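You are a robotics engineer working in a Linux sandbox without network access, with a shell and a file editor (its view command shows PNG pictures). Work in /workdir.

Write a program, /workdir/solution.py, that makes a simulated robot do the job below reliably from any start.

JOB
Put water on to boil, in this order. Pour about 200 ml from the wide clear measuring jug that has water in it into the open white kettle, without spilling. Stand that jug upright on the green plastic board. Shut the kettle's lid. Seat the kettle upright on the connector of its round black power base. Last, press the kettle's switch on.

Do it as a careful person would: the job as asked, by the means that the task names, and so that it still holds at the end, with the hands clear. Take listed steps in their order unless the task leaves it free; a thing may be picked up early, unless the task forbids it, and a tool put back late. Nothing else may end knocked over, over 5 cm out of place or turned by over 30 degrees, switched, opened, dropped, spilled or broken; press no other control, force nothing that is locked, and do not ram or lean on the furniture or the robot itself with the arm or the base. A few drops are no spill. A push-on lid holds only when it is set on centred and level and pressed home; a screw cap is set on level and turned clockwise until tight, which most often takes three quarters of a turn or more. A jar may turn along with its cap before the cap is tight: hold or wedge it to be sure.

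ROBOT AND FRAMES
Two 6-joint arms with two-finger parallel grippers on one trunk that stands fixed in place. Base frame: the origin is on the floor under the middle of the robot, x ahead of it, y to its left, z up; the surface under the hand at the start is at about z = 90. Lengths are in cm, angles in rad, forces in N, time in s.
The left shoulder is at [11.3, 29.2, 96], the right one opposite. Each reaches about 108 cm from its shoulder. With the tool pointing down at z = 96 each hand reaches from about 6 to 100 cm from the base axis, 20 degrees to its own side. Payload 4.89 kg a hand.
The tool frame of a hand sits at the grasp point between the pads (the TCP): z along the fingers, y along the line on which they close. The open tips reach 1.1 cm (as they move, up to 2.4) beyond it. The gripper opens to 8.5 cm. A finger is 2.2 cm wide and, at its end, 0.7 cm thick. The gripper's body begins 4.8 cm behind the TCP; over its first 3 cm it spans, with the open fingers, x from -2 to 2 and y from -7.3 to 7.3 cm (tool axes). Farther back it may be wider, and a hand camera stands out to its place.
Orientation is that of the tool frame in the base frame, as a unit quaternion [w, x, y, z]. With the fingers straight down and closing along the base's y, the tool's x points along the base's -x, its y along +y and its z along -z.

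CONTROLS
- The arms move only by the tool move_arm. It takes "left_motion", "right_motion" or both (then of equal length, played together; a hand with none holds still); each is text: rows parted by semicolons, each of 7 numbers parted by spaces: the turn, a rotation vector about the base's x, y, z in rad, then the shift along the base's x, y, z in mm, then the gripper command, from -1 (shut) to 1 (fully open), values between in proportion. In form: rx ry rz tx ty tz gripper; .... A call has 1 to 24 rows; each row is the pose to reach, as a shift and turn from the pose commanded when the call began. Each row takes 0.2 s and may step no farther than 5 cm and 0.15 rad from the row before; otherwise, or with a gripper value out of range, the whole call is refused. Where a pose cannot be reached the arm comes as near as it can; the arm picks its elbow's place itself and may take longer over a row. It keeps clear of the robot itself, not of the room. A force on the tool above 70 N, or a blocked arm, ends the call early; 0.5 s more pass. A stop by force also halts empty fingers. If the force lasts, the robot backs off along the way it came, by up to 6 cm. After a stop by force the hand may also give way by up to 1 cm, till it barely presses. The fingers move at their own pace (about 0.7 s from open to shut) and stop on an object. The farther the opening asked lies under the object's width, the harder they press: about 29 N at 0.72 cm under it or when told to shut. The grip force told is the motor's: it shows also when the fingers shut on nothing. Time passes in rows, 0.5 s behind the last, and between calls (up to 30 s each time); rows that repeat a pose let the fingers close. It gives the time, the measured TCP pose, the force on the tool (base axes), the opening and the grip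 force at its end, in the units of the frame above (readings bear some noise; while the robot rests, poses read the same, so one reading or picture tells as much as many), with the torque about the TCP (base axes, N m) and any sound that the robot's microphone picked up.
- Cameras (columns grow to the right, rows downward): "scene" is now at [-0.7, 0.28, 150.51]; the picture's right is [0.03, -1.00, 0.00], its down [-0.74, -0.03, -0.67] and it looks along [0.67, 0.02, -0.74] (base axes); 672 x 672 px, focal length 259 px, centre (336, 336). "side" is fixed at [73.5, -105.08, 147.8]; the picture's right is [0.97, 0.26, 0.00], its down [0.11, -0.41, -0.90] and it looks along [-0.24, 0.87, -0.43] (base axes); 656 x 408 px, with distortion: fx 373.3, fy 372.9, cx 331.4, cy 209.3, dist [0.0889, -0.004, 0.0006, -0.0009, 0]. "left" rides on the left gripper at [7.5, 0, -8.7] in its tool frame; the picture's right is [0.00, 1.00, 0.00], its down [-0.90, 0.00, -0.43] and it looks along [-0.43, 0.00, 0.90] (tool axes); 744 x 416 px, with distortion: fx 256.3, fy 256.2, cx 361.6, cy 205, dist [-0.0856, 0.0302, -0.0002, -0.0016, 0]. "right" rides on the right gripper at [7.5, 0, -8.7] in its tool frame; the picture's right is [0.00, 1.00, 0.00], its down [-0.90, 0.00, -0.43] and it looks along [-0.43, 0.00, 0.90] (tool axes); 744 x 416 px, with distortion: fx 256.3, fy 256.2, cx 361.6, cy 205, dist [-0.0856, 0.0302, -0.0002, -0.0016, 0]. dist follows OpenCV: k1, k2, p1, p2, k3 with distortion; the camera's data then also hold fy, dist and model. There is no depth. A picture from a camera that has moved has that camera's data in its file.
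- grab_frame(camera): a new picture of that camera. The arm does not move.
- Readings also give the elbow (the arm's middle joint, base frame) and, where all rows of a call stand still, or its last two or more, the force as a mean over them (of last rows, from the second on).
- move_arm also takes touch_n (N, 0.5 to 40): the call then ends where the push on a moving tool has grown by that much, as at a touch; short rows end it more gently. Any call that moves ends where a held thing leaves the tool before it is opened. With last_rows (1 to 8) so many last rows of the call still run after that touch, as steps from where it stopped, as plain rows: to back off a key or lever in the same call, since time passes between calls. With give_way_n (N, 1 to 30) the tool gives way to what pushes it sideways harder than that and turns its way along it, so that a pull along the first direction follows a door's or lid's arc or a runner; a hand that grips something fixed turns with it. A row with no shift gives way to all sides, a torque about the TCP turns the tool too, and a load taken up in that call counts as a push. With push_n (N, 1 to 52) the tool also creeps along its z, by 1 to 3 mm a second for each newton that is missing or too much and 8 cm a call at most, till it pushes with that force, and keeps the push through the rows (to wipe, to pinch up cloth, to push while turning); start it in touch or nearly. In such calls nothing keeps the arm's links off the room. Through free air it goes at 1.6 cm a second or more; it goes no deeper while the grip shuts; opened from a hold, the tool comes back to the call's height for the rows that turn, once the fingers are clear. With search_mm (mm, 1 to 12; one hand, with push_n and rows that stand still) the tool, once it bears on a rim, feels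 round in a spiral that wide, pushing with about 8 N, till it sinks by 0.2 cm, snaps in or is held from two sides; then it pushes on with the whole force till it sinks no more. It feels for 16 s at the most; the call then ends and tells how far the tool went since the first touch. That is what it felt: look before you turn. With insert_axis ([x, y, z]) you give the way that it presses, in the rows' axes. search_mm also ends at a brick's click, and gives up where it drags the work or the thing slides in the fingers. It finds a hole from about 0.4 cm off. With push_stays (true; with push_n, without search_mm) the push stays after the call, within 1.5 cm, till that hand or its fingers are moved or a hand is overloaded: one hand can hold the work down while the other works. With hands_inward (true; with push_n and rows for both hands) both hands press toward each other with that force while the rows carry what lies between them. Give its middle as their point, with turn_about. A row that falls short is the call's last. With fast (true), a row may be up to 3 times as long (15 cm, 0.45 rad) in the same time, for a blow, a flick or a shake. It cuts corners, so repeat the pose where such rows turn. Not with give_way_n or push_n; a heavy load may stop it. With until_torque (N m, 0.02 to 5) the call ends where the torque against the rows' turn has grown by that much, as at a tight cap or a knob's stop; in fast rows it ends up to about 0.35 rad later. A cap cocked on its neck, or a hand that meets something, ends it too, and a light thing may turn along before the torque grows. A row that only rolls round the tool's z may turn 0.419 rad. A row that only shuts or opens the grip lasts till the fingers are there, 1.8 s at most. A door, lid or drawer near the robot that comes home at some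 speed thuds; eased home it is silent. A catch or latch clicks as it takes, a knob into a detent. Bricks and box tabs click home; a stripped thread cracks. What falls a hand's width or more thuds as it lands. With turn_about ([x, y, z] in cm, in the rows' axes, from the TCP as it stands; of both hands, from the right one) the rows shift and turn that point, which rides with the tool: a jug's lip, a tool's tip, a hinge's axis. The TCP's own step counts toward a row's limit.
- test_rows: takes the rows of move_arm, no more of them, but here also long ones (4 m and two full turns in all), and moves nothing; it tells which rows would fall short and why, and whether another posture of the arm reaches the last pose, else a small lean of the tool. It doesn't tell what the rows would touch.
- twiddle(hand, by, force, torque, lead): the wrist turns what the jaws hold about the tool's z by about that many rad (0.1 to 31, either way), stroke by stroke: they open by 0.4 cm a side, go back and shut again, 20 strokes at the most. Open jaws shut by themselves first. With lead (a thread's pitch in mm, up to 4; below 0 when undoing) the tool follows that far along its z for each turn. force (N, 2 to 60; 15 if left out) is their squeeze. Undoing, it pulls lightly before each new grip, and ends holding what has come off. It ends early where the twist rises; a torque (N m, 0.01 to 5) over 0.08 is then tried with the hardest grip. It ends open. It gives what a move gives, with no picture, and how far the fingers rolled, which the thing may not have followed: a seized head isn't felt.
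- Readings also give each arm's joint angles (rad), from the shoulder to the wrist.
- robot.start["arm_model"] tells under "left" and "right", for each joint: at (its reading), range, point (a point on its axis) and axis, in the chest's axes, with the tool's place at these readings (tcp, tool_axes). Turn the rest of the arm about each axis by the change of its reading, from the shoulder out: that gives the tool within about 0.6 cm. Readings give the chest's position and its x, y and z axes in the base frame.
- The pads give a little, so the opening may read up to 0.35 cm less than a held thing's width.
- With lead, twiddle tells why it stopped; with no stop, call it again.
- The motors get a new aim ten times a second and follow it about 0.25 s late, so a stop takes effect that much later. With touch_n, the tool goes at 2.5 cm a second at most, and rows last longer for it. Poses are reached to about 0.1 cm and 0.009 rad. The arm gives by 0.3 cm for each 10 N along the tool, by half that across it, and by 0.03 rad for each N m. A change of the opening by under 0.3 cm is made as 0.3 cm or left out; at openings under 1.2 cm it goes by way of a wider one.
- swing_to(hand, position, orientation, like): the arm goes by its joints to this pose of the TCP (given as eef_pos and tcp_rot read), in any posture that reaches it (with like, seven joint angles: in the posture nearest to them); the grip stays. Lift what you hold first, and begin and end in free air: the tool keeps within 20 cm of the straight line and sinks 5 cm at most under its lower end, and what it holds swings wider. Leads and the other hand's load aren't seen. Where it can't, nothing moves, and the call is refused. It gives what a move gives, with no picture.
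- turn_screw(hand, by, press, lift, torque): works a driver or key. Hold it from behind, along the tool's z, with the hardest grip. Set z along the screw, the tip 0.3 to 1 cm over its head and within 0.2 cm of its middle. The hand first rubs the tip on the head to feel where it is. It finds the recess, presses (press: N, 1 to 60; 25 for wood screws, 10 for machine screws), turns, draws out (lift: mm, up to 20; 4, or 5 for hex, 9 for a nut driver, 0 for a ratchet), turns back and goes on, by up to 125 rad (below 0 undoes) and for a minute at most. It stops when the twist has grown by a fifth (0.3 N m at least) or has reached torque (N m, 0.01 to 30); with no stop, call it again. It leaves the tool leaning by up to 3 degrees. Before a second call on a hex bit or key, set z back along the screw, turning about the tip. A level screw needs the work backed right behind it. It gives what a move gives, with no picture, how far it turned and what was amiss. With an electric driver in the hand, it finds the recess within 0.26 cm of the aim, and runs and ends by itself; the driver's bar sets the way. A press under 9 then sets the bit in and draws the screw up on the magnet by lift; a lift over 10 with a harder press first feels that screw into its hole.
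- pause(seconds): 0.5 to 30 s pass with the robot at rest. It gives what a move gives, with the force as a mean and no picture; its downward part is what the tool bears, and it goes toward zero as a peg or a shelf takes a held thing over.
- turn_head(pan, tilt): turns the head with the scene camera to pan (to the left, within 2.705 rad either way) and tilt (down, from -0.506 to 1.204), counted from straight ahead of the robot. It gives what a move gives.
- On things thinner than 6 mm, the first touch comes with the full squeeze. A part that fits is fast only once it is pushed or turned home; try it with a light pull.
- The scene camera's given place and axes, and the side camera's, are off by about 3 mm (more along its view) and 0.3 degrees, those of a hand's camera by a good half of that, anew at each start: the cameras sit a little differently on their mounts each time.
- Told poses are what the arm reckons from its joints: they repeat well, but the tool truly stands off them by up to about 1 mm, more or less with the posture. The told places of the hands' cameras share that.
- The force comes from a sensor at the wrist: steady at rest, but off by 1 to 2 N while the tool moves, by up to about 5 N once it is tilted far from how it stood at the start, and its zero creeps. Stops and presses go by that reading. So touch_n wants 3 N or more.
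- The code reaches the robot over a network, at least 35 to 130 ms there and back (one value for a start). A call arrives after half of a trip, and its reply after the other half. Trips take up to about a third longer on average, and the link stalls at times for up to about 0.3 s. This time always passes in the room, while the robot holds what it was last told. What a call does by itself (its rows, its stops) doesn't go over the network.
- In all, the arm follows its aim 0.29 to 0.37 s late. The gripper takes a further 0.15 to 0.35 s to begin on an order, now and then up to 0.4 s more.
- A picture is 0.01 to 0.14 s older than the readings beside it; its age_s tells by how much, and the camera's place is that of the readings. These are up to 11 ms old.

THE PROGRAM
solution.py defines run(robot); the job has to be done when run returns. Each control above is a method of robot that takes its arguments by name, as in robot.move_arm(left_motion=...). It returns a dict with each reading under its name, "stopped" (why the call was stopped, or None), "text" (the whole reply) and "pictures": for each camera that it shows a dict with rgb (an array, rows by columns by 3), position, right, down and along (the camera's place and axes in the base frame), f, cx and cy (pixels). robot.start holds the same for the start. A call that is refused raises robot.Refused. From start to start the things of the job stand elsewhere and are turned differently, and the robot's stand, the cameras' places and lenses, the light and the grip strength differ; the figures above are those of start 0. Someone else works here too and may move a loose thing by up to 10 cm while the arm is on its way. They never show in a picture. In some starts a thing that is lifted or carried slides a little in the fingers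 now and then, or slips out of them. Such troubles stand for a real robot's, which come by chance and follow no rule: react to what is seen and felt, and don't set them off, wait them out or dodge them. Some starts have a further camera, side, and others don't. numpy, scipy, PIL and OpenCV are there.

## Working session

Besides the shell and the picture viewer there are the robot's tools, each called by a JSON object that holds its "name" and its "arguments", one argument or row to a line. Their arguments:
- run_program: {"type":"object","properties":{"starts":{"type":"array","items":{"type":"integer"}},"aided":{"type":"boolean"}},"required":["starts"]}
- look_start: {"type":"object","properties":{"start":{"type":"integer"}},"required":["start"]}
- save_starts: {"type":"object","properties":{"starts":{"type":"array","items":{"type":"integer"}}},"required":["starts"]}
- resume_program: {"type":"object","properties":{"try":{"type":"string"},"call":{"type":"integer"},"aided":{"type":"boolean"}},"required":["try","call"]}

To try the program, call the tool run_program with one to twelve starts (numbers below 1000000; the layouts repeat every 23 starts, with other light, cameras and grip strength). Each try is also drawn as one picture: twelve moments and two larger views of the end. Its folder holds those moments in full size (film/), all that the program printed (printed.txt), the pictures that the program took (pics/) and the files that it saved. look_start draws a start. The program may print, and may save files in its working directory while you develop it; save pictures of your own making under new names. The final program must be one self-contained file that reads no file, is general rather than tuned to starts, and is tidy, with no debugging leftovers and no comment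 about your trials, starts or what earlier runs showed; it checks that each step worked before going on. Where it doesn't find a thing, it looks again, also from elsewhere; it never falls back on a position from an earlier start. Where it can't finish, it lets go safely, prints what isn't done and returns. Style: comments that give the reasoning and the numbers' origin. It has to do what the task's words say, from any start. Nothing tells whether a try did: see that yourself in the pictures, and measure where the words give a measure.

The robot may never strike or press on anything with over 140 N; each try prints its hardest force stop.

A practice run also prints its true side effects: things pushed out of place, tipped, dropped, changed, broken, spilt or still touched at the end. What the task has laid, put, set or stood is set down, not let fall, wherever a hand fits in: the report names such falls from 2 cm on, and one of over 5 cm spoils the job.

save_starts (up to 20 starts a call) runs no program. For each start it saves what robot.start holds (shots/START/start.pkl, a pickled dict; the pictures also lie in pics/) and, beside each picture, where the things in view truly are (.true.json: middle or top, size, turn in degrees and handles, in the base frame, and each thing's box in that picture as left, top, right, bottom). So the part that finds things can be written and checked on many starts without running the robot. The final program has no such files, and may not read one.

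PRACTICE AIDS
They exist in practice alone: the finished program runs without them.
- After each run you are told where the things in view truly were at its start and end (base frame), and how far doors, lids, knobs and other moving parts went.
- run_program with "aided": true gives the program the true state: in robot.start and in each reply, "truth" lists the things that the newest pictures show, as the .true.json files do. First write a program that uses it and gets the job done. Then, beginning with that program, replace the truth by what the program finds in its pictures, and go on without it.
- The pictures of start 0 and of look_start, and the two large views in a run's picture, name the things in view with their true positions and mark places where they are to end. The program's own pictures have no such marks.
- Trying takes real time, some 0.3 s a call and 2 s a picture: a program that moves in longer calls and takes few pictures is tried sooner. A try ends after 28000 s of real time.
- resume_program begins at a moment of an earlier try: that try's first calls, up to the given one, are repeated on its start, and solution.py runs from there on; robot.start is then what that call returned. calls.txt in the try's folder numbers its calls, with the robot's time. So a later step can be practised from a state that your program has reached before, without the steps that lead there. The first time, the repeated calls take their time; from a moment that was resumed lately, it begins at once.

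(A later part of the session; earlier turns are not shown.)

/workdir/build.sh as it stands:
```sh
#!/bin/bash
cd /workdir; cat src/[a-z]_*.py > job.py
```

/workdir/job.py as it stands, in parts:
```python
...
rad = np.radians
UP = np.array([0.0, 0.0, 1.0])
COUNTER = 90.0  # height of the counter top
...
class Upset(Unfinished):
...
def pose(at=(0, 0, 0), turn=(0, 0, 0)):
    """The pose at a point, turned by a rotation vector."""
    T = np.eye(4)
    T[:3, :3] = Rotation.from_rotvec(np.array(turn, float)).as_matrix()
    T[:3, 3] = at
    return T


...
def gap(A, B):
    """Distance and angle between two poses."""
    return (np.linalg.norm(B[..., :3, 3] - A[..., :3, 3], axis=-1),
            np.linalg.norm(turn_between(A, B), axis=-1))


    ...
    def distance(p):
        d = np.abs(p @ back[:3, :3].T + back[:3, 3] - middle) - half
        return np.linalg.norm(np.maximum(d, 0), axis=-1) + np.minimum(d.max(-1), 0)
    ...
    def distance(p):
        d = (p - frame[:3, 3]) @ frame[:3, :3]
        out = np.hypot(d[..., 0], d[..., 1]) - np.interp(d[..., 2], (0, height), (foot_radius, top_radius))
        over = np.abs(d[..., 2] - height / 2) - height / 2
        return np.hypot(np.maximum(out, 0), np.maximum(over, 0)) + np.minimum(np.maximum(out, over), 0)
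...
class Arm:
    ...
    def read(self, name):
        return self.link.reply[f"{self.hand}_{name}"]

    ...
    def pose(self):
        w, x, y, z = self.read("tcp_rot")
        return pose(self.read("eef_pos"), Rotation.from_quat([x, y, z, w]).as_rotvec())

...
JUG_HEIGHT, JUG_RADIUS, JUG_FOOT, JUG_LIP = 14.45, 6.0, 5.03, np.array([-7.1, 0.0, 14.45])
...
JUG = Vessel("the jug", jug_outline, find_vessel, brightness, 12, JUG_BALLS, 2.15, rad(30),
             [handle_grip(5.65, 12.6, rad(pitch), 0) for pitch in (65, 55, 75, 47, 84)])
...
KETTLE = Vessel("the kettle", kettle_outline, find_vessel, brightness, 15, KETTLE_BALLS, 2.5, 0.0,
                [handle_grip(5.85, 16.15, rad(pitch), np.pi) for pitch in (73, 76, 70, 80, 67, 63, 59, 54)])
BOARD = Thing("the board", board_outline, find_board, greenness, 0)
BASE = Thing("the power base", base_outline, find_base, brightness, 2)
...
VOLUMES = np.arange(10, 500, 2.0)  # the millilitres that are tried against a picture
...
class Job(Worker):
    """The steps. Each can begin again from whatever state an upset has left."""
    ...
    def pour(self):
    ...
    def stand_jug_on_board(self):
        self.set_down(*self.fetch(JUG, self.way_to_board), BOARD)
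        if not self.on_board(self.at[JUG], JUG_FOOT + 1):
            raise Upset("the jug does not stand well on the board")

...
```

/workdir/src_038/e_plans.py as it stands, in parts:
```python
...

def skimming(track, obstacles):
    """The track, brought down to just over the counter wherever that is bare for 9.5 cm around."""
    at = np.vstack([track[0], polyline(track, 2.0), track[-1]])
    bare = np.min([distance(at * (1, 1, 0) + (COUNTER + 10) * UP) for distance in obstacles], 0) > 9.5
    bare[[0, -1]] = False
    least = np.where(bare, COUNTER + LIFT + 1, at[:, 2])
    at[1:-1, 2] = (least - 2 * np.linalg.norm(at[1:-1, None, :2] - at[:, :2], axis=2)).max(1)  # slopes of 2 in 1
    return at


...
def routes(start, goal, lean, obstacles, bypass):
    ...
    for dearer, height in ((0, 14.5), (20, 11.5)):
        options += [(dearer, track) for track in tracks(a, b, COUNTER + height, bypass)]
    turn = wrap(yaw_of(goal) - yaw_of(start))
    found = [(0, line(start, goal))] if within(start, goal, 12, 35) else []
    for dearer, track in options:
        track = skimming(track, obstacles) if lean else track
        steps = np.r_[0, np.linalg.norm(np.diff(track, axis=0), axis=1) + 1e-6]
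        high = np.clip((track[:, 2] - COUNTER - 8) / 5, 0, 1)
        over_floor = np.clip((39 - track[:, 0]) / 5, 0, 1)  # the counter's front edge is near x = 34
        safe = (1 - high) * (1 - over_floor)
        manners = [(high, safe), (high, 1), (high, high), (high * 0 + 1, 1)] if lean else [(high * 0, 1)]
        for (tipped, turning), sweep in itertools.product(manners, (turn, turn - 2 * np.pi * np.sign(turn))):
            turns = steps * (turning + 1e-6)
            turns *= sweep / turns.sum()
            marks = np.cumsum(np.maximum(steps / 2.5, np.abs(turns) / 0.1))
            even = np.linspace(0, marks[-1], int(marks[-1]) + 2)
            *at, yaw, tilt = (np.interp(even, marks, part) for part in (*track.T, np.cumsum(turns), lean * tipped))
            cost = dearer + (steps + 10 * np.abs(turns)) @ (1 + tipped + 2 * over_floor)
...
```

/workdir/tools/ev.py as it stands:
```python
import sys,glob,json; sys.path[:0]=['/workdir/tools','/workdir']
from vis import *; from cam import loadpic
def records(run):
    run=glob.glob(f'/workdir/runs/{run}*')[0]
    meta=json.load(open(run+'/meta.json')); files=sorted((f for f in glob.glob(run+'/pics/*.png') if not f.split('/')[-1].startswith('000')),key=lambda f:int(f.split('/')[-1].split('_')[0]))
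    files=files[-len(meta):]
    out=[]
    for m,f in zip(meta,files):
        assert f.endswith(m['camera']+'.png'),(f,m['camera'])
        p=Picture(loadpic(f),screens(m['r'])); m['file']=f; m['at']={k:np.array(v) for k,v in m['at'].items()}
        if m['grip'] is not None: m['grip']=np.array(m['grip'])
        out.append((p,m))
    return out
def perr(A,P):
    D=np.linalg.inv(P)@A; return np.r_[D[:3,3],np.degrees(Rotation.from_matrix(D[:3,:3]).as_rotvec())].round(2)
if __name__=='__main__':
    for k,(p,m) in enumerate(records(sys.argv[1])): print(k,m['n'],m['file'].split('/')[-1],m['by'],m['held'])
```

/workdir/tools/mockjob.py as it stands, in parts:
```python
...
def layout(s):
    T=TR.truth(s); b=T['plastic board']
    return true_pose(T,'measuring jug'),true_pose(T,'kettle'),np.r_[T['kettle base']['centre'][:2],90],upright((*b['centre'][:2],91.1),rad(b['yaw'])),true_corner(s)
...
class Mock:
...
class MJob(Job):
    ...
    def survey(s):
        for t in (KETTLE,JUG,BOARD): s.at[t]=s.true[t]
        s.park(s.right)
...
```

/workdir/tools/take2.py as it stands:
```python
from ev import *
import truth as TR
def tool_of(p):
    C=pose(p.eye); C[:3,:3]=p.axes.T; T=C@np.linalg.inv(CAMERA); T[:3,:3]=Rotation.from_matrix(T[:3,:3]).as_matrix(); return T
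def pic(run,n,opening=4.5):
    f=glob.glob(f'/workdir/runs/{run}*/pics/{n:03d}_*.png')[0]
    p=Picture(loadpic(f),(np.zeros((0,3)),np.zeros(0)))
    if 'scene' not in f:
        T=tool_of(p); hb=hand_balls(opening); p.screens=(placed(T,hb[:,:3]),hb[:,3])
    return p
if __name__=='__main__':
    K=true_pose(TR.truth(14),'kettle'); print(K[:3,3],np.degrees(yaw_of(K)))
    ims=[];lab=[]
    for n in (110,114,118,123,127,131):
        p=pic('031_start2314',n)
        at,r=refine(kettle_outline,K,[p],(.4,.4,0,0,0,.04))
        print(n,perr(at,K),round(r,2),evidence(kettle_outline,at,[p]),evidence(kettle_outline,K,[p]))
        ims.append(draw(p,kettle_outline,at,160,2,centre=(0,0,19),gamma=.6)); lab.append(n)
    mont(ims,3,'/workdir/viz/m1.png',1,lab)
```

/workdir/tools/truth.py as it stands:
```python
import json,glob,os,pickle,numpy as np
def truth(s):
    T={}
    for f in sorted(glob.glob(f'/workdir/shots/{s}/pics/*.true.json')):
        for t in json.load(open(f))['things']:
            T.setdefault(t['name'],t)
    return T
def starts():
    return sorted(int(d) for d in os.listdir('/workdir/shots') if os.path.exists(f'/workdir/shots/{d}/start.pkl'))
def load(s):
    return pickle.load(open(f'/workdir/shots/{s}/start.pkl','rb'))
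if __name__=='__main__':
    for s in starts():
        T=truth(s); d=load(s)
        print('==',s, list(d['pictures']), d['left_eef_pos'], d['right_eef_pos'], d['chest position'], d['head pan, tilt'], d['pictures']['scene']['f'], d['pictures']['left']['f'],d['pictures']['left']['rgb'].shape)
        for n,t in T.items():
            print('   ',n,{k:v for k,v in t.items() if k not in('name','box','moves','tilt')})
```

{"name": "run_program", "arguments": {
  "starts": [6910,6911,6913,6915,6916,6917,6918,6921,9205,9214,9220,9222],
  "aided": false
}}

```text
start 6910: the program ran to its end; ended at 385 s after 137 calls; force stops 0; side effects: none; picture: runs/040_start6910/film.png
truly, at the start (base frame, cm): measuring jug middle [47.6, -3.7, 97.2], turned -17.0 degrees; kettle middle [44.3, 22.5, 99.8], turned -134.0 degrees; plastic board middle [48.8, -36.0, 90.5], turned -90.0 degrees; kettle lid middle [42.9, 20.9, 115.6], turned to 81.8 degrees (shut 0.0, open 82.0); kettle base middle [97.5, 14.1, 91.1], turned -16.0 degrees; kettle switch middle [35.7, 27.5, 92.2], turned to 0.0 degrees (shut 0.0, open 14.0)
truly, at the end (base frame, cm): measuring jug middle [49.5, -34.5, 98.3], turned 61.0 degrees; kettle middle [94.4, 13.5, 101.4], turned -170.0 degrees; plastic board middle [48.8, -36.0, 90.5], turned -90.0 degrees; kettle lid middle [97.2, 13.9, 111.5], turned to -0.0 degrees (shut 0.0, open 82.0); kettle base middle [97.5, 14.1, 91.1], turned -16.0 degrees; kettle switch middle [90.5, 22.5, 92.9], turned to 14.0 degrees (shut 0.0, open 14.0)
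truly, parts that move: kettle lid turns from 0 (shut) to 82 (open) degrees: 81.8 at the start, -0 to 81.8 on the way, -0 at the end; kettle switch turns from 0 (shut) to 14 (open) degrees: 0 at the start, 0 to 14 on the way, 14 at the end; top drawer slides from 0 (shut) to 420 (open) mm: 0 at the start, 0 to 0 on the way, 0 at the end; dial turns from 0 (shut) to 355 (open) degrees: 0 at the start, 0 to 0 on the way, 0 at the end; blender speed dial turns from 0 (shut) to 120 (open) degrees: 0 at the start, 0 to 0 on the way, 0 at the end; second drawer slides from 0 (shut) to 420 (open) mm: 0 at the start, 0 to 0 on the way, 0 at the end
Going on from a new look: the jug has slid in the fingers.
Poured about 201 of 240 ml.
The kettle is on.

start 6911: the program ran to its end; ended at 291 s after 121 calls; force stops 0; side effects: none; picture: runs/040_start6911/film.png
truly, at the start (base frame, cm): measuring jug middle [41.5, -7.1, 97.2], turned -38.0 degrees; kettle middle [40.0, 14.7, 99.8], turned 166.0 degrees; plastic board middle [42.0, -41.1, 90.5], turned -91.0 degrees; kettle lid middle [37.9, 15.2, 115.6], turned to 81.8 degrees (shut 0.0, open 82.0); kettle base middle [91.6, 3.5, 91.1], turned 121.0 degrees; kettle switch middle [40.0, 24.7, 92.2], turned to 0.0 degrees (shut 0.0, open 14.0)
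truly, at the end (base frame, cm): measuring jug middle [43.1, -41.9, 98.3], turned -31.0 degrees; kettle middle [87.6, 4.1, 101.9], turned -179.0 degrees; plastic board middle [42.0, -41.1, 90.5], turned -91.0 degrees; kettle lid middle [89.4, 4.8, 112.2], turned to -0.0 degrees (shut 0.0, open 82.0); kettle base middle [91.6, 3.5, 91.1], turned 121.0 degrees; kettle switch middle [86.1, 13.0, 92.5], turned to 14.0 degrees (shut 0.0, open 14.0)
truly, parts that move: kettle lid turns from 0 (shut) to 82 (open) degrees: 81.8 at the start, -0 to 81.8 on the way, -0 at the end; kettle switch turns from 0 (shut) to 14 (open) degrees: 0 at the start, 0 to 14 on the way, 14 at the end; dial turns from 0 (shut) to 355 (open) degrees: 0 at the start, 0 to 0 on the way, 0 at the end; top drawer slides from 0 (shut) to 420 (open) mm: 0 at the start, 0 to 0 on the way, 0 at the end; second drawer slides from 0 (shut) to 420 (open) mm: 0 at the start, 0 to 0 on the way, 0 at the end; blender speed dial turns from 0 (shut) to 120 (open) degrees: 0 at the start, 0 to 0 on the way, 0 at the end; kitchen scale tare button slides from 0 (shut) to 2 (open) mm: -0 at the start, -0 to -0 on the way, -0 at the end; blender drive turns from 0 (shut) to 180 (open) degrees: 0 at the start, 0 to 0 on the way, 0 at the end
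Poured about 196 of 244 ml.
The kettle is on.

start 6913: the program ran to its end; ended at 390 s after 147 calls; force stops 0; side effects: none; picture: runs/040_start6913/film.png
truly, at the start (base frame, cm): measuring jug middle [50.6, -5.2, 97.2], turned 1.0 degrees; kettle middle [42.2, 17.4, 99.8], turned -99.0 degrees; plastic board middle [48.8, -36.0, 90.5], turned -90.0 degrees; kettle lid middle [41.9, 15.2, 115.6], turned to 81.8 degrees (shut 0.0, open 82.0); kettle base middle [98.2, 17.7, 91.5], turned 100.0 degrees; kettle switch middle [32.3, 16.5, 92.2], turned to 0.0 degrees (shut 0.0, open 14.0)
truly, at the end (base frame, cm): measuring jug middle [48.9, -34.7, 98.3], turned 91.0 degrees; kettle middle [96.1, 15.7, 102.1], turned -164.0 degrees; plastic board middle [48.8, -36.0, 90.5], turned -90.0 degrees; kettle lid middle [99.3, 15.6, 112.1], turned to -0.0 degrees (shut 0.0, open 82.0); kettle base middle [98.3, 17.6, 91.5], turned 100.0 degrees; kettle switch middle [90.9, 24.9, 94.5], turned to 14.0 degrees (shut 0.0, open 14.0)
truly, parts that move: kettle lid turns from 0 (shut) to 82 (open) degrees: 81.8 at the start, -0 to 81.8 on the way, -0 at the end; kettle switch turns from 0 (shut) to 14 (open) degrees: 0 at the start, 0 to 14 on the way, 14 at the end; dial turns from 0 (shut) to 355 (open) degrees: 0 at the start, 0 to 0 on the way, 0 at the end; top drawer slides from 0 (shut) to 420 (open) mm: 0 at the start, 0 to 0 on the way, 0 at the end; blender speed dial turns from 0 (shut) to 120 (open) degrees: 0 at the start, 0 to 0 on the way, 0 at the end; kitchen scale tare button slides from 0 (shut) to 2 (open) mm: -0 at the start, -0 to -0 on the way, -0 at the end; second drawer slides from 0 (shut) to 420 (open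) mm: 0 at the start, 0 to 0 on the way, 0 at the end
Poured about 198 of 254 ml.
Going on from a new look: the kettle has slid in the fingers.
The kettle is on.

start 6915: the program ran to its end; ended at 472 s after 162 calls; force stops 0; side effects: none; picture: runs/040_start6915/film.png
truly, at the start (base frame, cm): measuring jug middle [43.7, -9.6, 97.2], turned -79.0 degrees; kettle middle [44.8, 31.9, 99.8], turned -84.0 degrees; plastic board middle [48.8, -41.0, 90.5], turned -90.0 degrees; kettle lid middle [45.1, 29.7, 115.6], turned to 81.8 degrees (shut 0.0, open 82.0); kettle base middle [92.2, 6.4, 91.1], turned -4.0 degrees; kettle switch middle [35.4, 28.5, 92.2], turned to 0.0 degrees (shut 0.0, open 14.0)
truly, at the end (base frame, cm): measuring jug middle [49.2, -39.5, 98.3], turned 75.0 degrees; kettle middle [89.1, 6.5, 101.4], turned 179.0 degrees; plastic board middle [48.8, -41.0, 90.5], turned -90.0 degrees; kettle lid middle [91.9, 6.4, 111.5], turned to -0.0 degrees (shut 0.0, open 82.0); kettle base middle [92.2, 6.4, 91.1], turned -4.0 degrees; kettle switch middle [86.9, 16.1, 92.9], turned to 14.0 degrees (shut 0.0, open 14.0)
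truly, parts that move: kettle lid turns from 0 (shut) to 82 (open) degrees: 81.8 at the start, -0 to 81.8 on the way, -0 at the end; kettle switch turns from 0 (shut) to 14 (open) degrees: 0 at the start, 0 to 14 on the way, 14 at the end; top drawer slides from 0 (shut) to 420 (open) mm: 0 at the start, 0 to 0 on the way, 0 at the end; dial turns from 0 (shut) to 355 (open) degrees: 0 at the start, 0 to 0 on the way, 0 at the end; blender speed dial turns from 0 (shut) to 120 (open) degrees: 0 at the start, 0 to 0 on the way, 0 at the end; kitchen scale tare button slides from 0 (shut) to 2 (open) mm: -0 at the start, -0 to -0 on the way, -0 at the end; blender drive turns from 0 (shut) to 180 (open) degrees: 0 at the start, 0 to 0 on the way, 0 at the end; second drawer slides from 0 (shut) to 420 (open) mm: 0 at the start, 0 to 0 on the way, 0 at the end
Poured about 210 of 264 ml.
The kettle is on.

start 6916: the program ran to its end; ended at 376 s after 149 calls; force stops 0; side effects: none; picture: runs/040_start6916/film.png
truly, at the start (base frame, cm): measuring jug middle [45.9, -12.0, 97.2], turned 95.0 degrees; kettle middle [43.5, 23.2, 99.8], turned -167.0 degrees; plastic board middle [46.2, -43.3, 90.5], turned -83.0 degrees; kettle lid middle [41.4, 22.6, 115.6], turned to 81.8 degrees (shut 0.0, open 82.0); kettle base middle [94.9, 1.1, 91.5], turned -108.0 degrees; kettle switch middle [39.0, 32.0, 92.2], turned to 0.0 degrees (shut 0.0, open 14.0)
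truly, at the end (base frame, cm): measuring jug middle [46.6, -41.9, 98.3], turned 75.0 degrees; kettle middle [91.9, 0.1, 101.6], turned -168.0 degrees; plastic board middle [46.2, -43.3, 90.5], turned -83.0 degrees; kettle lid middle [94.3, 0.4, 111.8], turned to -0.0 degrees (shut 0.0, open 82.0); kettle base middle [94.7, 0.9, 91.4], turned -107.0 degrees; kettle switch middle [87.9, 9.2, 93.1], turned to 14.0 degrees (shut 0.0, open 14.0)
truly, parts that move: kettle lid turns from 0 (shut) to 82 (open) degrees: 81.8 at the start, -0 to 81.8 on the way, -0 at the end; kettle switch turns from 0 (shut) to 14 (open) degrees: 0 at the start, 0 to 14 on the way, 14 at the end; top drawer slides from 0 (shut) to 420 (open) mm: 0 at the start, 0 to 0 on the way, 0 at the end; dial turns from 0 (shut) to 355 (open) degrees: 0 at the start, 0 to 0 on the way, 0 at the end; blender speed dial turns from 0 (shut) to 120 (open) degrees: 0 at the start, 0 to 0 on the way, 0 at the end; blender drive turns from 0 (shut) to 180 (open) degrees: 0 at the start, 0 to 0 on the way, 0 at the end; second drawer slides from 0 (shut) to 420 (open) mm: 0 at the start, 0 to 0 on the way, 0 at the end
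Going on from a new look: the jug has slid in the fingers.
Poured about 206 of 288 ml.
Going on from a new look: the kettle has slid in the fingers.
The kettle is on.

start 6917: the program ran to its end; ended at 359 s after 139 calls; force stops 0; side effects: none; picture: runs/040_start6917/film.png
truly, at the start (base frame, cm): measuring jug middle [37.2, -6.4, 97.2], turned 173.0 degrees; kettle middle [43.9, 20.9, 99.8], turned -122.0 degrees; plastic board middle [43.8, -36.0, 90.5], turned -90.0 degrees; kettle lid middle [42.8, 19.0, 115.6], turned to 81.9 degrees (shut 0.0, open 82.0); kettle base middle [90.5, 7.4, 91.1], turned -44.0 degrees; kettle switch middle [34.4, 24.0, 92.2], turned to 0.0 degrees (shut 0.0, open 14.0)
truly, at the end (base frame, cm): measuring jug middle [44.7, -34.2, 98.3], turned 46.0 degrees; kettle middle [87.8, 6.5, 101.4], turned -160.0 degrees; plastic board middle [43.8, -36.0, 90.5], turned -90.0 degrees; kettle lid middle [90.4, 7.4, 111.5], turned to -0.0 degrees (shut 0.0, open 82.0); kettle base middle [90.5, 7.4, 91.1], turned -44.0 degrees; kettle switch middle [82.3, 14.7, 92.9], turned to 14.0 degrees (shut 0.0, open 14.0)
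truly, parts that move: kettle lid turns from 0 (shut) to 82 (open) degrees: 81.9 at the start, -0 to 81.9 on the way, -0 at the end; kettle switch turns from 0 (shut) to 14 (open) degrees: 0 at the start, 0 to 14 on the way, 14 at the end; top drawer slides from 0 (shut) to 420 (open) mm: 0 at the start, 0 to 0 on the way, 0 at the end; dial turns from 0 (shut) to 355 (open) degrees: 0 at the start, 0 to 0 on the way, 0 at the end; blender speed dial turns from 0 (shut) to 120 (open) degrees: 0 at the start, 0 to 0 on the way, 0 at the end; blender drive turns from 0 (shut) to 180 (open) degrees: 0 at the start, 0 to 0 on the way, 0 at the end; second drawer slides from 0 (shut) to 420 (open) mm: 0 at the start, 0 to 0 on the way, 0 at the end
Poured about 202 of 252 ml.
The kettle is on.

start 6918: the program ran to its end; ended at 340 s after 142 calls; force stops 0; side effects: none; picture: runs/040_start6918/film.png
truly, at the start (base frame, cm): measuring jug middle [44.1, -8.0, 97.2], turned -165.0 degrees; kettle middle [45.4, 22.5, 99.8], turned -1.0 degrees; plastic board middle [48.8, -41.0, 90.5], turned -90.0 degrees; kettle lid middle [47.6, 22.5, 115.6], turned to 81.9 degrees (shut 0.0, open 82.0); kettle base middle [95.5, 3.7, 91.1], turned 163.0 degrees; kettle switch middle [47.7, 12.8, 92.2], turned to 0.0 degrees (shut 0.0, open 14.0)
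truly, at the end (base frame, cm): measuring jug middle [47.3, -39.8, 98.3], turned 135.0 degrees; kettle middle [91.8, 4.8, 101.7], turned 170.0 degrees; plastic board middle [48.8, -41.0, 90.5], turned -90.0 degrees; kettle lid middle [93.9, 4.8, 112.0], turned to -0.0 degrees (shut 0.0, open 82.0); kettle base middle [95.5, 3.7, 91.1], turned 163.0 degrees; kettle switch middle [91.6, 14.1, 92.6], turned to 14.0 degrees (shut 0.0, open 14.0)
truly, parts that move: kettle lid turns from 0 (shut) to 82 (open) degrees: 81.9 at the start, -0 to 81.9 on the way, -0 at the end; kettle switch turns from 0 (shut) to 14 (open) degrees: 0 at the start, 0 to 14 on the way, 14 at the end; top drawer slides from 0 (shut) to 420 (open) mm: 0 at the start, 0 to 0 on the way, 0 at the end; dial turns from 0 (shut) to 355 (open) degrees: 0 at the start, 0 to 0 on the way, 0 at the end; blender speed dial turns from 0 (shut) to 120 (open) degrees: 0 at the start, 0 to 0 on the way, 0 at the end; kitchen scale tare button slides from 0 (shut) to 2 (open) mm: -0 at the start, -0 to -0 on the way, -0 at the end
Poured about 196 of 252 ml.
The kettle is on.

start 6921: the program ran to its end; ended at 437 s after 161 calls; force stops 0; side effects: none; picture: runs/040_start6921/film.png
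truly, at the start (base frame, cm): measuring jug middle [41.5, -1.6, 97.2], turned 43.0 degrees; kettle middle [45.4, 42.5, 99.8], turned -18.0 degrees; plastic board middle [43.6, -33.6, 90.5], turned 90.0 degrees; kettle lid middle [47.5, 41.9, 115.6], turned to 81.8 degrees (shut 0.0, open 82.0); kettle base middle [96.1, 21.4, 91.1], turned -12.0 degrees; kettle switch middle [44.7, 32.6, 92.2], turned to 0.0 degrees (shut 0.0, open 14.0)
truly, at the end (base frame, cm): measuring jug middle [44.1, -32.0, 98.3], turned 76.0 degrees; kettle middle [93.5, 19.9, 101.4], turned -150.0 degrees; plastic board middle [43.6, -33.6, 90.5], turned 90.0 degrees; kettle lid middle [96.0, 21.2, 111.5], turned to -0.0 degrees (shut 0.0, open 82.0); kettle base middle [96.1, 21.4, 91.1], turned -12.0 degrees; kettle switch middle [86.8, 27.0, 92.9], turned to 14.0 degrees (shut 0.0, open 14.0)
truly, parts that move: kettle lid turns from 0 (shut) to 82 (open) degrees: 81.8 at the start, -0 to 81.8 on the way, -0 at the end; kettle switch turns from 0 (shut) to 14 (open) degrees: 0 at the start, 0 to 14 on the way, 14 at the end; dial turns from 0 (shut) to 355 (open) degrees: 0 at the start, 0 to 0 on the way, 0 at the end; top drawer slides from 0 (shut) to 420 (open) mm: 0 at the start, 0 to 0 on the way, 0 at the end; blender speed dial turns from 0 (shut) to 120 (open) degrees: 0 at the start, 0 to 0 on the way, 0 at the end; blender drive turns from 0 (shut) to 180 (open) degrees: 0 at the start, 0 to 0 on the way, 0 at the end; kitchen scale tare button slides from 0 (shut) to 2 (open) mm: -0 at the start, -0 to -0 on the way, -0 at the end; second drawer slides from 0 (shut) to 420 (open) mm: 0 at the start, 0 to 0 on the way, 0 at the end
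Going on from a new look: the jug has slipped out of the fingers.
Poured about 196 of 284 ml.
Going on from a new look: the jug has slid in the fingers.
Going on from a new look: the kettle has slid in the fingers.
The kettle is on.

start 9205: the program ran to its end; ended at 436 s after 172 calls; force stops 0; side effects: none; picture: runs/040_start9205/film.png
truly, at the start (base frame, cm): measuring jug middle [41.0, -15.0, 97.2], turned 171.0 degrees; kettle middle [46.5, 23.4, 99.8], turned -36.0 degrees; plastic board middle [46.1, -46.1, 90.5], turned -92.0 degrees; kettle lid middle [48.3, 22.2, 115.6], turned to 81.9 degrees (shut 0.0, open 82.0); kettle base middle [98.9, 15.8, 91.1], turned 173.0 degrees; kettle switch middle [42.8, 14.2, 92.2], turned to 0.0 degrees (shut 0.0, open 14.0)
truly, at the end (base frame, cm): measuring jug middle [45.7, -44.4, 98.3], turned 75.0 degrees; kettle middle [95.9, 14.7, 101.4], turned -160.0 degrees; plastic board middle [46.1, -46.1, 90.5], turned -92.0 degrees; kettle lid middle [98.5, 15.6, 111.5], turned to -0.0 degrees (shut 0.0, open 82.0); kettle base middle [98.9, 15.8, 91.1], turned 173.0 degrees; kettle switch middle [90.4, 22.9, 92.9], turned to 14.0 degrees (shut 0.0, open 14.0)
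truly, parts that move: kettle lid turns from 0 (shut) to 82 (open) degrees: 81.9 at the start, -0 to 81.9 on the way, -0 at the end; kettle switch turns from 0 (shut) to 14 (open) degrees: 0 at the start, 0 to 14 on the way, 14 at the end; top drawer slides from 0 (shut) to 420 (open) mm: 0 at the start, 0 to 0 on the way, 0 at the end; dial turns from 0 (shut) to 355 (open) degrees: 0 at the start, 0 to 0 on the way, 0 at the end; blender speed dial turns from 0 (shut) to 120 (open) degrees: 0 at the start, 0 to 0 on the way, 0 at the end; blender drive turns from 0 (shut) to 180 (open) degrees: 0 at the start, 0 to 0 on the way, 0 at the end; kitchen scale tare button slides from 0 (shut) to 2 (open) mm: -0 at the start, -0 to -0 on the way, -0 at the end; second drawer slides from 0 (shut) to 420 (open) mm: 0 at the start, 0 to 0 on the way, 0 at the end
Poured about 198 of 272 ml.
Going on from a new look: the jug has slid in the fingers.
Going on from a new look: the jug has slid in the fingers.
The kettle is on.

start 9214: the program ran to its end; ended at 135 s after 56 calls; force stops 0; side effects: measuring jug tipped; spilled 249 ml or g; measuring jug was dropped, not set down; something was spilt; picture: runs/040_start9214/film.png
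truly, at the start (base frame, cm): measuring jug middle [45.3, -0.9, 97.2], turned -87.0 degrees; kettle middle [52.4, 22.5, 99.8], turned -5.0 degrees; plastic board middle [50.4, -34.3, 90.5], turned 99.0 degrees; kettle lid middle [54.6, 22.4, 115.6], turned to 81.8 degrees (shut 0.0, open 82.0); kettle base middle [103.3, 17.6, 91.1], turned -145.0 degrees; kettle switch middle [54.0, 12.7, 92.2], turned to 0.0 degrees (shut 0.0, open 14.0)
truly, at the end (base frame, cm): measuring jug middle [28.1, 2.9, 6.5], turned -177.0 degrees; kettle middle [52.4, 22.5, 99.8], turned -5.0 degrees; plastic board middle [50.4, -34.3, 90.5], turned 99.0 degrees; kettle lid middle [54.6, 22.4, 115.6], turned to 81.8 degrees (shut 0.0, open 82.0); kettle base middle [103.3, 17.6, 91.1], turned -145.0 degrees; kettle switch middle [54.0, 12.7, 92.2], turned to 0.0 degrees (shut 0.0, open 14.0)
truly, parts that move: kettle lid turns from 0 (shut) to 82 (open) degrees: 81.8 at the start, 81.8 to 81.8 on the way, 81.8 at the end; kettle switch turns from 0 (shut) to 14 (open) degrees: 0 at the start, 0 to 0 on the way, 0 at the end; top drawer slides from 0 (shut) to 420 (open) mm: 0 at the start, 0 to 0 on the way, 0 at the end; blender speed dial turns from 0 (shut) to 120 (open) degrees: 0 at the start, 0 to 0 on the way, 0 at the end; kitchen scale tare button slides from 0 (shut) to 2 (open) mm: -0 at the start, -0 to -0 on the way, -0 at the end
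Going on from a new look: the jug has slipped out of the fingers.
Not done, since the jug cannot be found standing: pouring the water, standing the jug on the board, shutting the lid, seating the kettle, pressing the switch.

start 9220: the program ran to its end; ended at 323 s after 127 calls; force stops 0; side effects: none; picture: runs/040_start9220/film.png
truly, at the start (base frame, cm): measuring jug middle [41.2, 16.6, 97.2], turned 122.0 degrees; kettle middle [46.1, 41.9, 99.8], turned 112.0 degrees; plastic board middle [48.8, -31.0, 90.5], turned -90.0 degrees; kettle lid middle [45.3, 43.9, 115.6], turned to 81.8 degrees (shut 0.0, open 82.0); kettle base middle [97.6, 26.3, 91.1], turned 96.0 degrees
truly, at the end (base frame, cm): measuring jug middle [49.9, -29.8, 98.3], turned 45.0 degrees; kettle middle [94.7, 25.2, 101.4], turned -160.0 degrees; plastic board middle [48.8, -31.0, 90.5], turned -90.0 degrees; kettle lid middle [97.3, 26.1, 111.5], turned to -0.0 degrees (shut 0.0, open 82.0); kettle base middle [97.6, 26.3, 91.1], turned 96.0 degrees; kettle switch middle [89.2, 33.4, 92.9], turned to 14.0 degrees (shut 0.0, open 14.0)
truly, parts that move: kettle lid turns from 0 (shut) to 82 (open) degrees: 81.8 at the start, -0 to 81.8 on the way, -0 at the end; dial turns from 0 (shut) to 355 (open) degrees: 0 at the start, 0 to 0 on the way, 0 at the end; blender speed dial turns from 0 (shut) to 120 (open) degrees: 0 at the start, 0 to 0 on the way, 0 at the end; kettle switch turns from 0 (shut) to 14 (open) degrees: 0 at the start, 0 to 14 on the way, 14 at the end; top drawer slides from 0 (shut) to 420 (open) mm: 0 at the start, 0 to 0 on the way, 0 at the end; second drawer slides from 0 (shut) to 420 (open) mm: 0 at the start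, 0 to 0 on the way, 0 at the end; kitchen scale tare button slides from 0 (shut) to 2 (open) mm: -0 at the start, -0 to -0 on the way, -0 at the end; blender drive turns from 0 (shut) to 180 (open) degrees: 0 at the start, 0 to 0 on the way, 0 at the end
Going on from a new look: the jug has slid in the fingers.
Poured about 206 of 302 ml.
The kettle is on.

start 9222: the program ran to its end; ended at 331 s after 133 calls; force stops 0; side effects: none; picture: runs/040_start9222/film.png
truly, at the start (base frame, cm): measuring jug middle [44.9, -0.1, 97.2], turned 133.0 degrees; kettle middle [45.6, 41.2, 99.8], turned 128.0 degrees; plastic board middle [48.8, -36.0, 90.5], turned -90.0 degrees; kettle lid middle [44.2, 42.8, 115.6], turned to 81.8 degrees (shut 0.0, open 82.0); kettle base middle [96.8, 11.4, 91.1], turned -73.0 degrees; kettle switch middle [51.6, 49.0, 92.2], turned to 0.0 degrees (shut 0.0, open 14.0)
truly, at the end (base frame, cm): measuring jug middle [49.4, -34.8, 98.3], turned 60.0 degrees; kettle middle [93.9, 10.9, 101.4], turned -170.0 degrees; plastic board middle [48.8, -36.0, 90.5], turned -90.0 degrees; kettle lid middle [96.7, 11.3, 111.5], turned to -0.0 degrees (shut 0.0, open 82.0); kettle base middle [96.8, 11.4, 91.1], turned -73.0 degrees; kettle switch middle [90.0, 19.9, 92.9], turned to 14.0 degrees (shut 0.0, open 14.0)
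truly, parts that move: kettle lid turns from 0 (shut) to 82 (open) degrees: 81.8 at the start, -0 to 81.8 on the way, -0 at the end; kettle switch turns from 0 (shut) to 14 (open) degrees: 0 at the start, 0 to 14 on the way, 14 at the end; top drawer slides from 0 (shut) to 420 (open) mm: 0 at the start, 0 to 0 on the way, 0 at the end; dial turns from 0 (shut) to 355 (open) degrees: 0 at the start, 0 to 0 on the way, 0 at the end; blender speed dial turns from 0 (shut) to 120 (open) degrees: 0 at the start, 0 to 0 on the way, 0 at the end; second drawer slides from 0 (shut) to 420 (open) mm: 0 at the start, 0 to 0 on the way, 0 at the end; blender drive turns from 0 (shut) to 180 (open) degrees: 0 at the start, 0 to 0 on the way, 0 at the end; kitchen scale tare button slides from 0 (shut) to 2 (open) mm: -0 at the start, -0 to -0 on the way, -0 at the end
Poured about 202 of 250 ml.
The kettle is on.
```

View /workdir/runs/040_start9214/film.png

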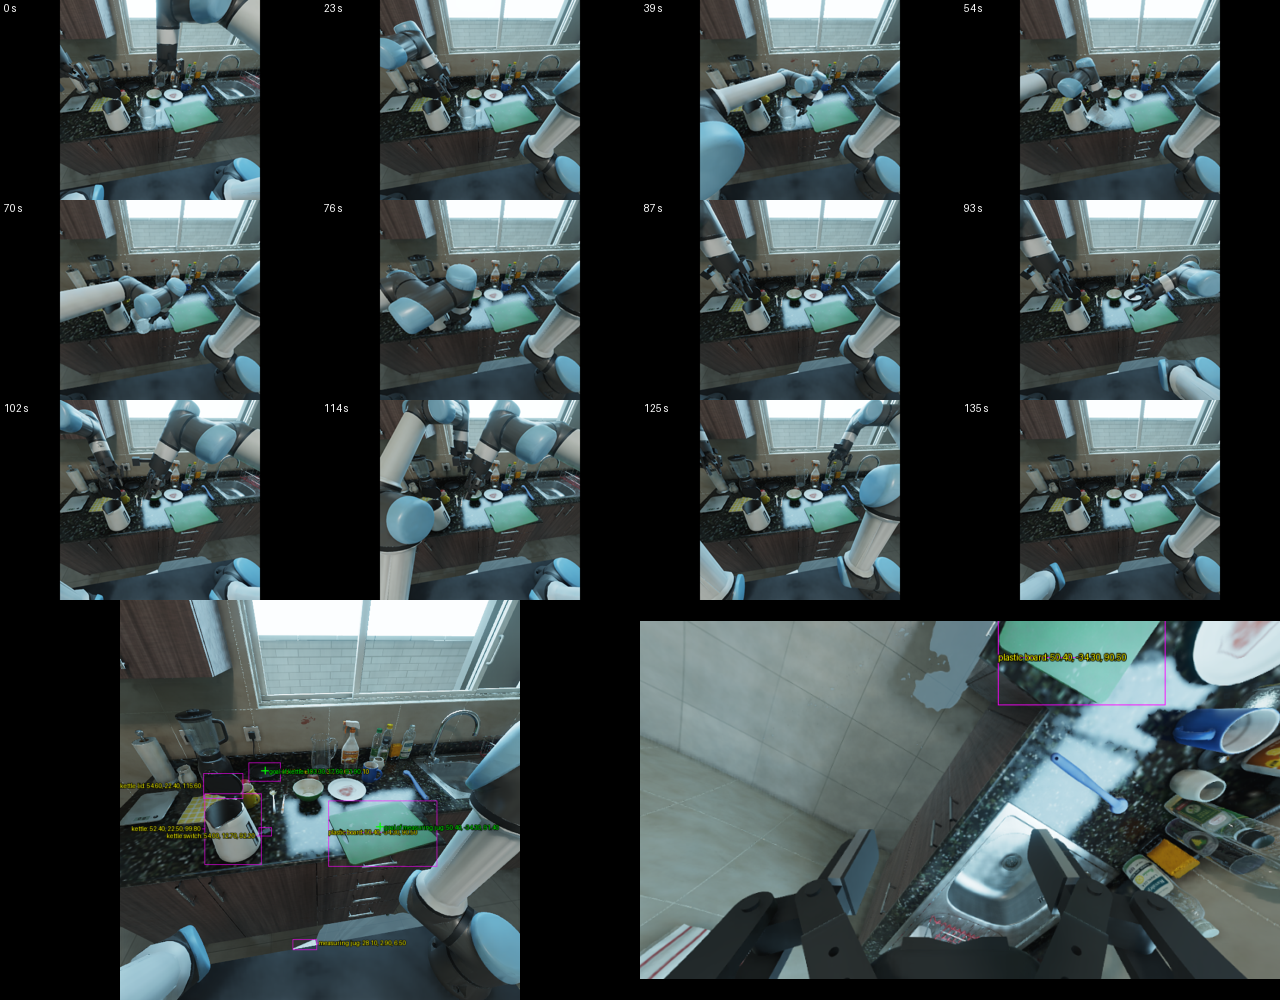

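```bash
cd /workdir; head -40 runs/040_start9214/calls.txt | tr '\n' ';'; echo; ls runs/040_start9214/pics/*.png | xargs -n1 basename | tr '\n' ' '; cd tools; python - <<'EOF'
from take2 import *
for f in sorted(glob.glob('/workdir/runs/040_start9214/pics/*_left.png'))[:16]:
    n=int(f.split('/')[-1][:3]); T=tool_of(pic('040_start9214',n)); print(n,T[:3,3].round(1),'pitch',np.degrees(np.arcsin(-T[2,2])).round(1),'x',T[:3,0].round(2))
EOF
```

```text
1 19.0 s move_arm;2 22.8 s move_arm;3 22.8 s grab_frame;4 22.9 s grab_frame;5 29.4 s move_arm;6 31.9 s move_arm;7 31.9 s grab_frame;8 34.1 s move_arm;9 39.0 s move_arm;10 39.0 s grab_frame;11 41.2 s move_arm;12 43.2 s move_arm;13 43.3 s grab_frame;14 48.6 s move_arm;15 51.2 s pause;16 51.2 s grab_frame;17 53.8 s move_arm;18 56.3 s pause;19 56.3 s grab_frame;20 58.7 s move_arm;21 61.2 s pause;22 61.2 s grab_frame;23 65.6 s move_arm;24 69.9 s move_arm;25 70.0 s grab_frame;26 70.4 s grab_frame;27 74.3 s move_arm;28 75.8 s move_arm;29 78.2 s move_arm;30 82.5 s move_arm;31 82.6 s grab_frame;32 82.6 s grab_frame;33 87.1 s move_arm;34 87.1 s grab_frame;35 87.2 s grab_frame;36 93.2 s move_arm;37 93.2 s grab_frame;38 93.3 s grab_frame;39 97.9 s move_arm;40 98.0 s grab_frame;
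000_left.png 000_right.png 000_scene.png 000_side.png 004_left.png 005_scene.png 009_left.png 013_left.png 016_left.png 020_left.png 024_left.png 028_left.png 032_left.png 033_scene.png 040_left.png 041_scene.png 043_left.png 044_scene.png 047_right.png 048_scene.png 050_left.png 051_scene.png 053_right.png 054_scene.png 058_left.png 059_scene.png 061_right.png 062_scene.png 064_left.png 065_scene.png 0 [  6.3  -2.2 142.3] pitch 14.3 x [ 0.24 -0.04  0.97]
4 [ 44.9   9.3 122.4] pitch 71.6 x [ 0.    0.95 -0.32]
9 [ 45.8 -10.9 110.8] pitch 64.8 x [-0.04  0.9   0.43]
13 [ 45.7  -7.  102.7] pitch 65.4 x [-0.02  0.91  0.42]
16 [ 45.7  -7.  105.7] pitch 65.4 x [-0.02  0.91  0.42]
20 [ 45.5   0.5 109. ] pitch 85.0 x [-0.02  1.   -0.09]
24 [ 45.5   2.4 109.2] pitch 78.2 x [-0.02  0.98 -0.2 ]
28 [ 45.5   1.5 109.2] pitch 81.1 x [-0.02  0.99 -0.15]
32 [ 35.9  -1.9 107.2] pitch 65.1 x [0.49 0.77 0.42]
40 [ 27.1  12.8 122.3] pitch 71.7 x [-0.82  0.47 -0.31]
43 [ 34.5  15.9 129. ] pitch 82.1 x [ 0.    0.99 -0.14]
50 [ 46.7  15.7 126.2] pitch 66.7 x [ 0.79  0.46 -0.4 ]
58 [ 56.2   2.  129. ] pitch 81.8 x [ 0.5  -0.86 -0.14]
64 [ 60.   40.8 129. ] pitch 81.8 x [ 0.99 -0.   -0.14]
```

```bash
cd /workdir/tools; cat > expo.py <<'EOF'
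"""How long the jug is carried where a slip would be its end."""
import mockjob as M
from mockjob import *
def expo(route,front):
    d,a=gap(route[:-1],route[1:]); t=.2*np.maximum(d/2,a/.08); m=route[1:]
    high=(m[:,2,3]>98)|(m[:,2,2]<np.cos(rad(10))); edge=m[:,0,3]<front+4
    return f'safe {t[~high&~edge].sum():.1f} edge {t[~high&edge].sum():.1f} high {t[high].sum():.1f} xmin {route[:,0,3].min()-front:.0f}'
class E(MJob):
    def carry(s,route,onto=None):
        s.log.append(f'{onto.name[4:] if onto else "aside"} {expo(route,s.corner[0]-76)}'); Job.carry(s,route,onto)
for s in [s for s in TR.starts() if s<23 or s==28][int(sys.argv[1])::2]:
    l=layout(s); m=Mock(s); j=m.job=E(m); j.log=[]
    j.true={JUG:l[0],KETTLE:l[1],BASE:pose(l[2]),BOARD:l[3]}; j.corner=l[4]
    J.shore_ratings=lambda jug,p:.3*np.exp(-((VOLUMES-(j.water or 260))/8)**2); J.print=lambda t:None
    try: j.survey(); j.pour(); j.stand_jug_on_board()
    except Unfinished as e: j.log.append(f'FAIL {e}')
    print(s,f'front {l[4][0]-76:.0f}','; '.join(j.log),flush=True)
EOF
export OMP_NUM_THREADS=1; (python expo.py 0 > /tmp/e0.txt 2>&1 & python expo.py 1 > /tmp/e1.txt 2>&1; wait); sort -n /tmp/e0.txt /tmp/e1.txt | sed 's/take jug //g' | tee /tmp/e_old.txt
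```

```text
0 front 34 left 65^; kettle safe 1.2 edge 0.0 high 1.2 xmin 5; board safe 5.6 edge 0.0 high 1.0 xmin 10
1 front 34 left 65^; kettle safe 1.9 edge 0.0 high 1.7 xmin 8; board safe 5.0 edge 0.0 high 1.3 xmin 10
2 front 29 left 65^; kettle safe 2.0 edge 0.0 high 12.8 xmin 10; board safe 4.0 edge 0.0 high 9.1 xmin 10
3 front 39 left 65^; kettle safe 1.3 edge 0.0 high 1.4 xmin 10; board safe 6.2 edge 0.0 high 0.9 xmin 11
4 front 39 left 65^; kettle safe 3.3 edge 0.0 high 1.4 xmin 6; board safe 4.5 edge 0.0 high 0.9 xmin 6
6 front 34 left 65^; kettle safe 1.2 edge 0.0 high 1.9 xmin 8; board safe 5.9 edge 0.0 high 2.0 xmin 10
9 front 34 left 65^; kettle safe 1.8 edge 0.0 high 9.5 xmin 14; board safe 5.6 edge 0.0 high 5.7 xmin 14
10 front 34 left 75^; aside safe 0.8 edge 0.0 high 0.0 xmin 12; left 65^; kettle safe 0.7 edge 0.0 high 4.5 xmin 12; board safe 4.8 edge 0.0 high 3.2 xmin 15
11 front 29 right 65^; kettle safe 0.7 edge 0.0 high 3.4 xmin 11; board safe 4.3 edge 0.0 high 2.6 xmin 13
13 front 34 left 75^; aside safe 0.3 edge 0.0 high 0.0 xmin 12; left 65^; kettle safe 1.5 edge 0.0 high 4.2 xmin 12; board safe 3.1 edge 0.0 high 4.2 xmin 15
14 front 39 left 65^; kettle safe 0.5 edge 1.9 high 1.3 xmin -6; board safe 4.6 edge 1.1 high 0.9 xmin -6
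15 front 34 left 75^; aside safe 1.8 edge 0.0 high 0.0 xmin 9; left 65^; kettle safe 7.0 edge 0.0 high 5.4 xmin 12; board safe 5.4 edge 0.0 high 6.1 xmin 15
16 front 34 left 84^; aside safe 1.5 edge 0.0 high 0.0 xmin 12; left 65^; kettle safe 3.6 edge 0.0 high 2.6 xmin 12; board safe 5.5 edge 0.0 high 2.3 xmin 12
17 front 29 left 65^; kettle safe 1.2 edge 0.0 high 9.8 xmin 10; board safe 3.5 edge 0.0 high 5.1 xmin 15
18 front 34 left 65^; kettle safe 1.4 edge 1.2 high 1.2 xmin -7; board safe 5.0 edge 1.4 high 0.9 xmin -7
19 front 34 left 65^; kettle safe 3.2 edge 0.0 high 1.2 xmin 7; board safe 6.4 edge 0.0 high 0.9 xmin 15
20 front 34 left 65^; kettle safe 6.5 edge 0.0 high 3.3 xmin 8; board safe 5.2 edge 0.0 high 1.0 xmin 13
21 front 34 left 65^; kettle safe 3.9 edge 0.7 high 8.7 xmin -1; board safe 7.7 edge 0.6 high 7.4 xmin -1
22 front 34 left 65^; kettle safe 8.7 edge 0.0 high 1.7 xmin 12; board safe 6.0 edge 0.0 high 0.9 xmin 15
28 front 34 left 65^; kettle safe 10.0 edge 0.0 high 10.4 xmin 2; board safe 6.8 edge 0.0 high 8.1 xmin 2
```

```bash
cd /workdir && cp -r src src_040 && python - <<'EOF'
p='src/e_plans.py'; s=open(p).read()
def sub(a,b):
    global s
    assert s.count(a)==1,a; s=s.replace(a,b)
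sub('''def skimming(track, obstacles):
''','''def room_beside(track, height, obstacles):
    """How far a track's points are from the obstacles, if they lay at this height over the counter."""
    return np.min([distance(track * (1, 1, 0) + (COUNTER + height) * UP) for distance in obstacles], 0)


def skimming(track, obstacles):
''')
sub('''    bare = np.min([distance(at * (1, 1, 0) + (COUNTER + 10) * UP) for distance in obstacles], 0) > 9.5
''','''    bare = room_beside(at, 10, obstacles) > 9.5
''')
sub('''        over_floor = np.clip((39 - track[:, 0]) / 5, 0, 1)  # the counter's front edge is near x = 34
''','''        # From 0 while the whole foot is over the counter to 1 at its edge; the obstacle is 1 cm larger.
        over_floor = np.clip(1 + (room_beside(track, -10, obstacles) + 1) / JUG_FOOT, 0, 1)
''')
open(p,'w').write(s)
EOF
./build.sh; cd tools; export OMP_NUM_THREADS=1; (python expo.py 0 > /tmp/e0.txt 2>&1 & python expo.py 1 > /tmp/e1.txt 2>&1; wait); sort -n /tmp/e0.txt /tmp/e1.txt | sed 's/take jug //g' > /tmp/e_new.txt; diff /tmp/e_old.txt /tmp/e_new.txt
```

```text
11c11
< 14 front 39 left 65^; kettle safe 0.5 edge 1.9 high 1.3 xmin -6; board safe 4.6 edge 1.1 high 0.9 xmin -6
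---
> 14 front 39 left 65^; kettle safe 1.9 edge 1.2 high 1.1 xmin -6; board safe 4.6 edge 1.1 high 0.9 xmin -6
```

```bash
cd /workdir && cp job.py solution.py && cp job.py solution_041.py && diff solution_040.py solution.py; awk 'length>120' solution.py | wc -l
```

```text
833a834,838
> def room_beside(track, height, obstacles):
>     """How far a track's points are from the obstacles, if they lay at this height over the counter."""
>     return np.min([distance(track * (1, 1, 0) + (COUNTER + height) * UP) for distance in obstacles], 0)
> 
> 
837c842
<     bare = np.min([distance(at * (1, 1, 0) + (COUNTER + 10) * UP) for distance in obstacles], 0) > 9.5
---
>     bare = room_beside(at, 10, obstacles) > 9.5
867c872,873
<         over_floor = np.clip((39 - track[:, 0]) / 5, 0, 1)  # the counter's front edge is near x = 34
---
>         # From 0 while the whole foot is over the counter to 1 at its edge; the obstacle is 1 cm larger.
>         over_floor = np.clip(1 + (room_beside(track, -10, obstacles) + 1) / JUG_FOOT, 0, 1)
0
```

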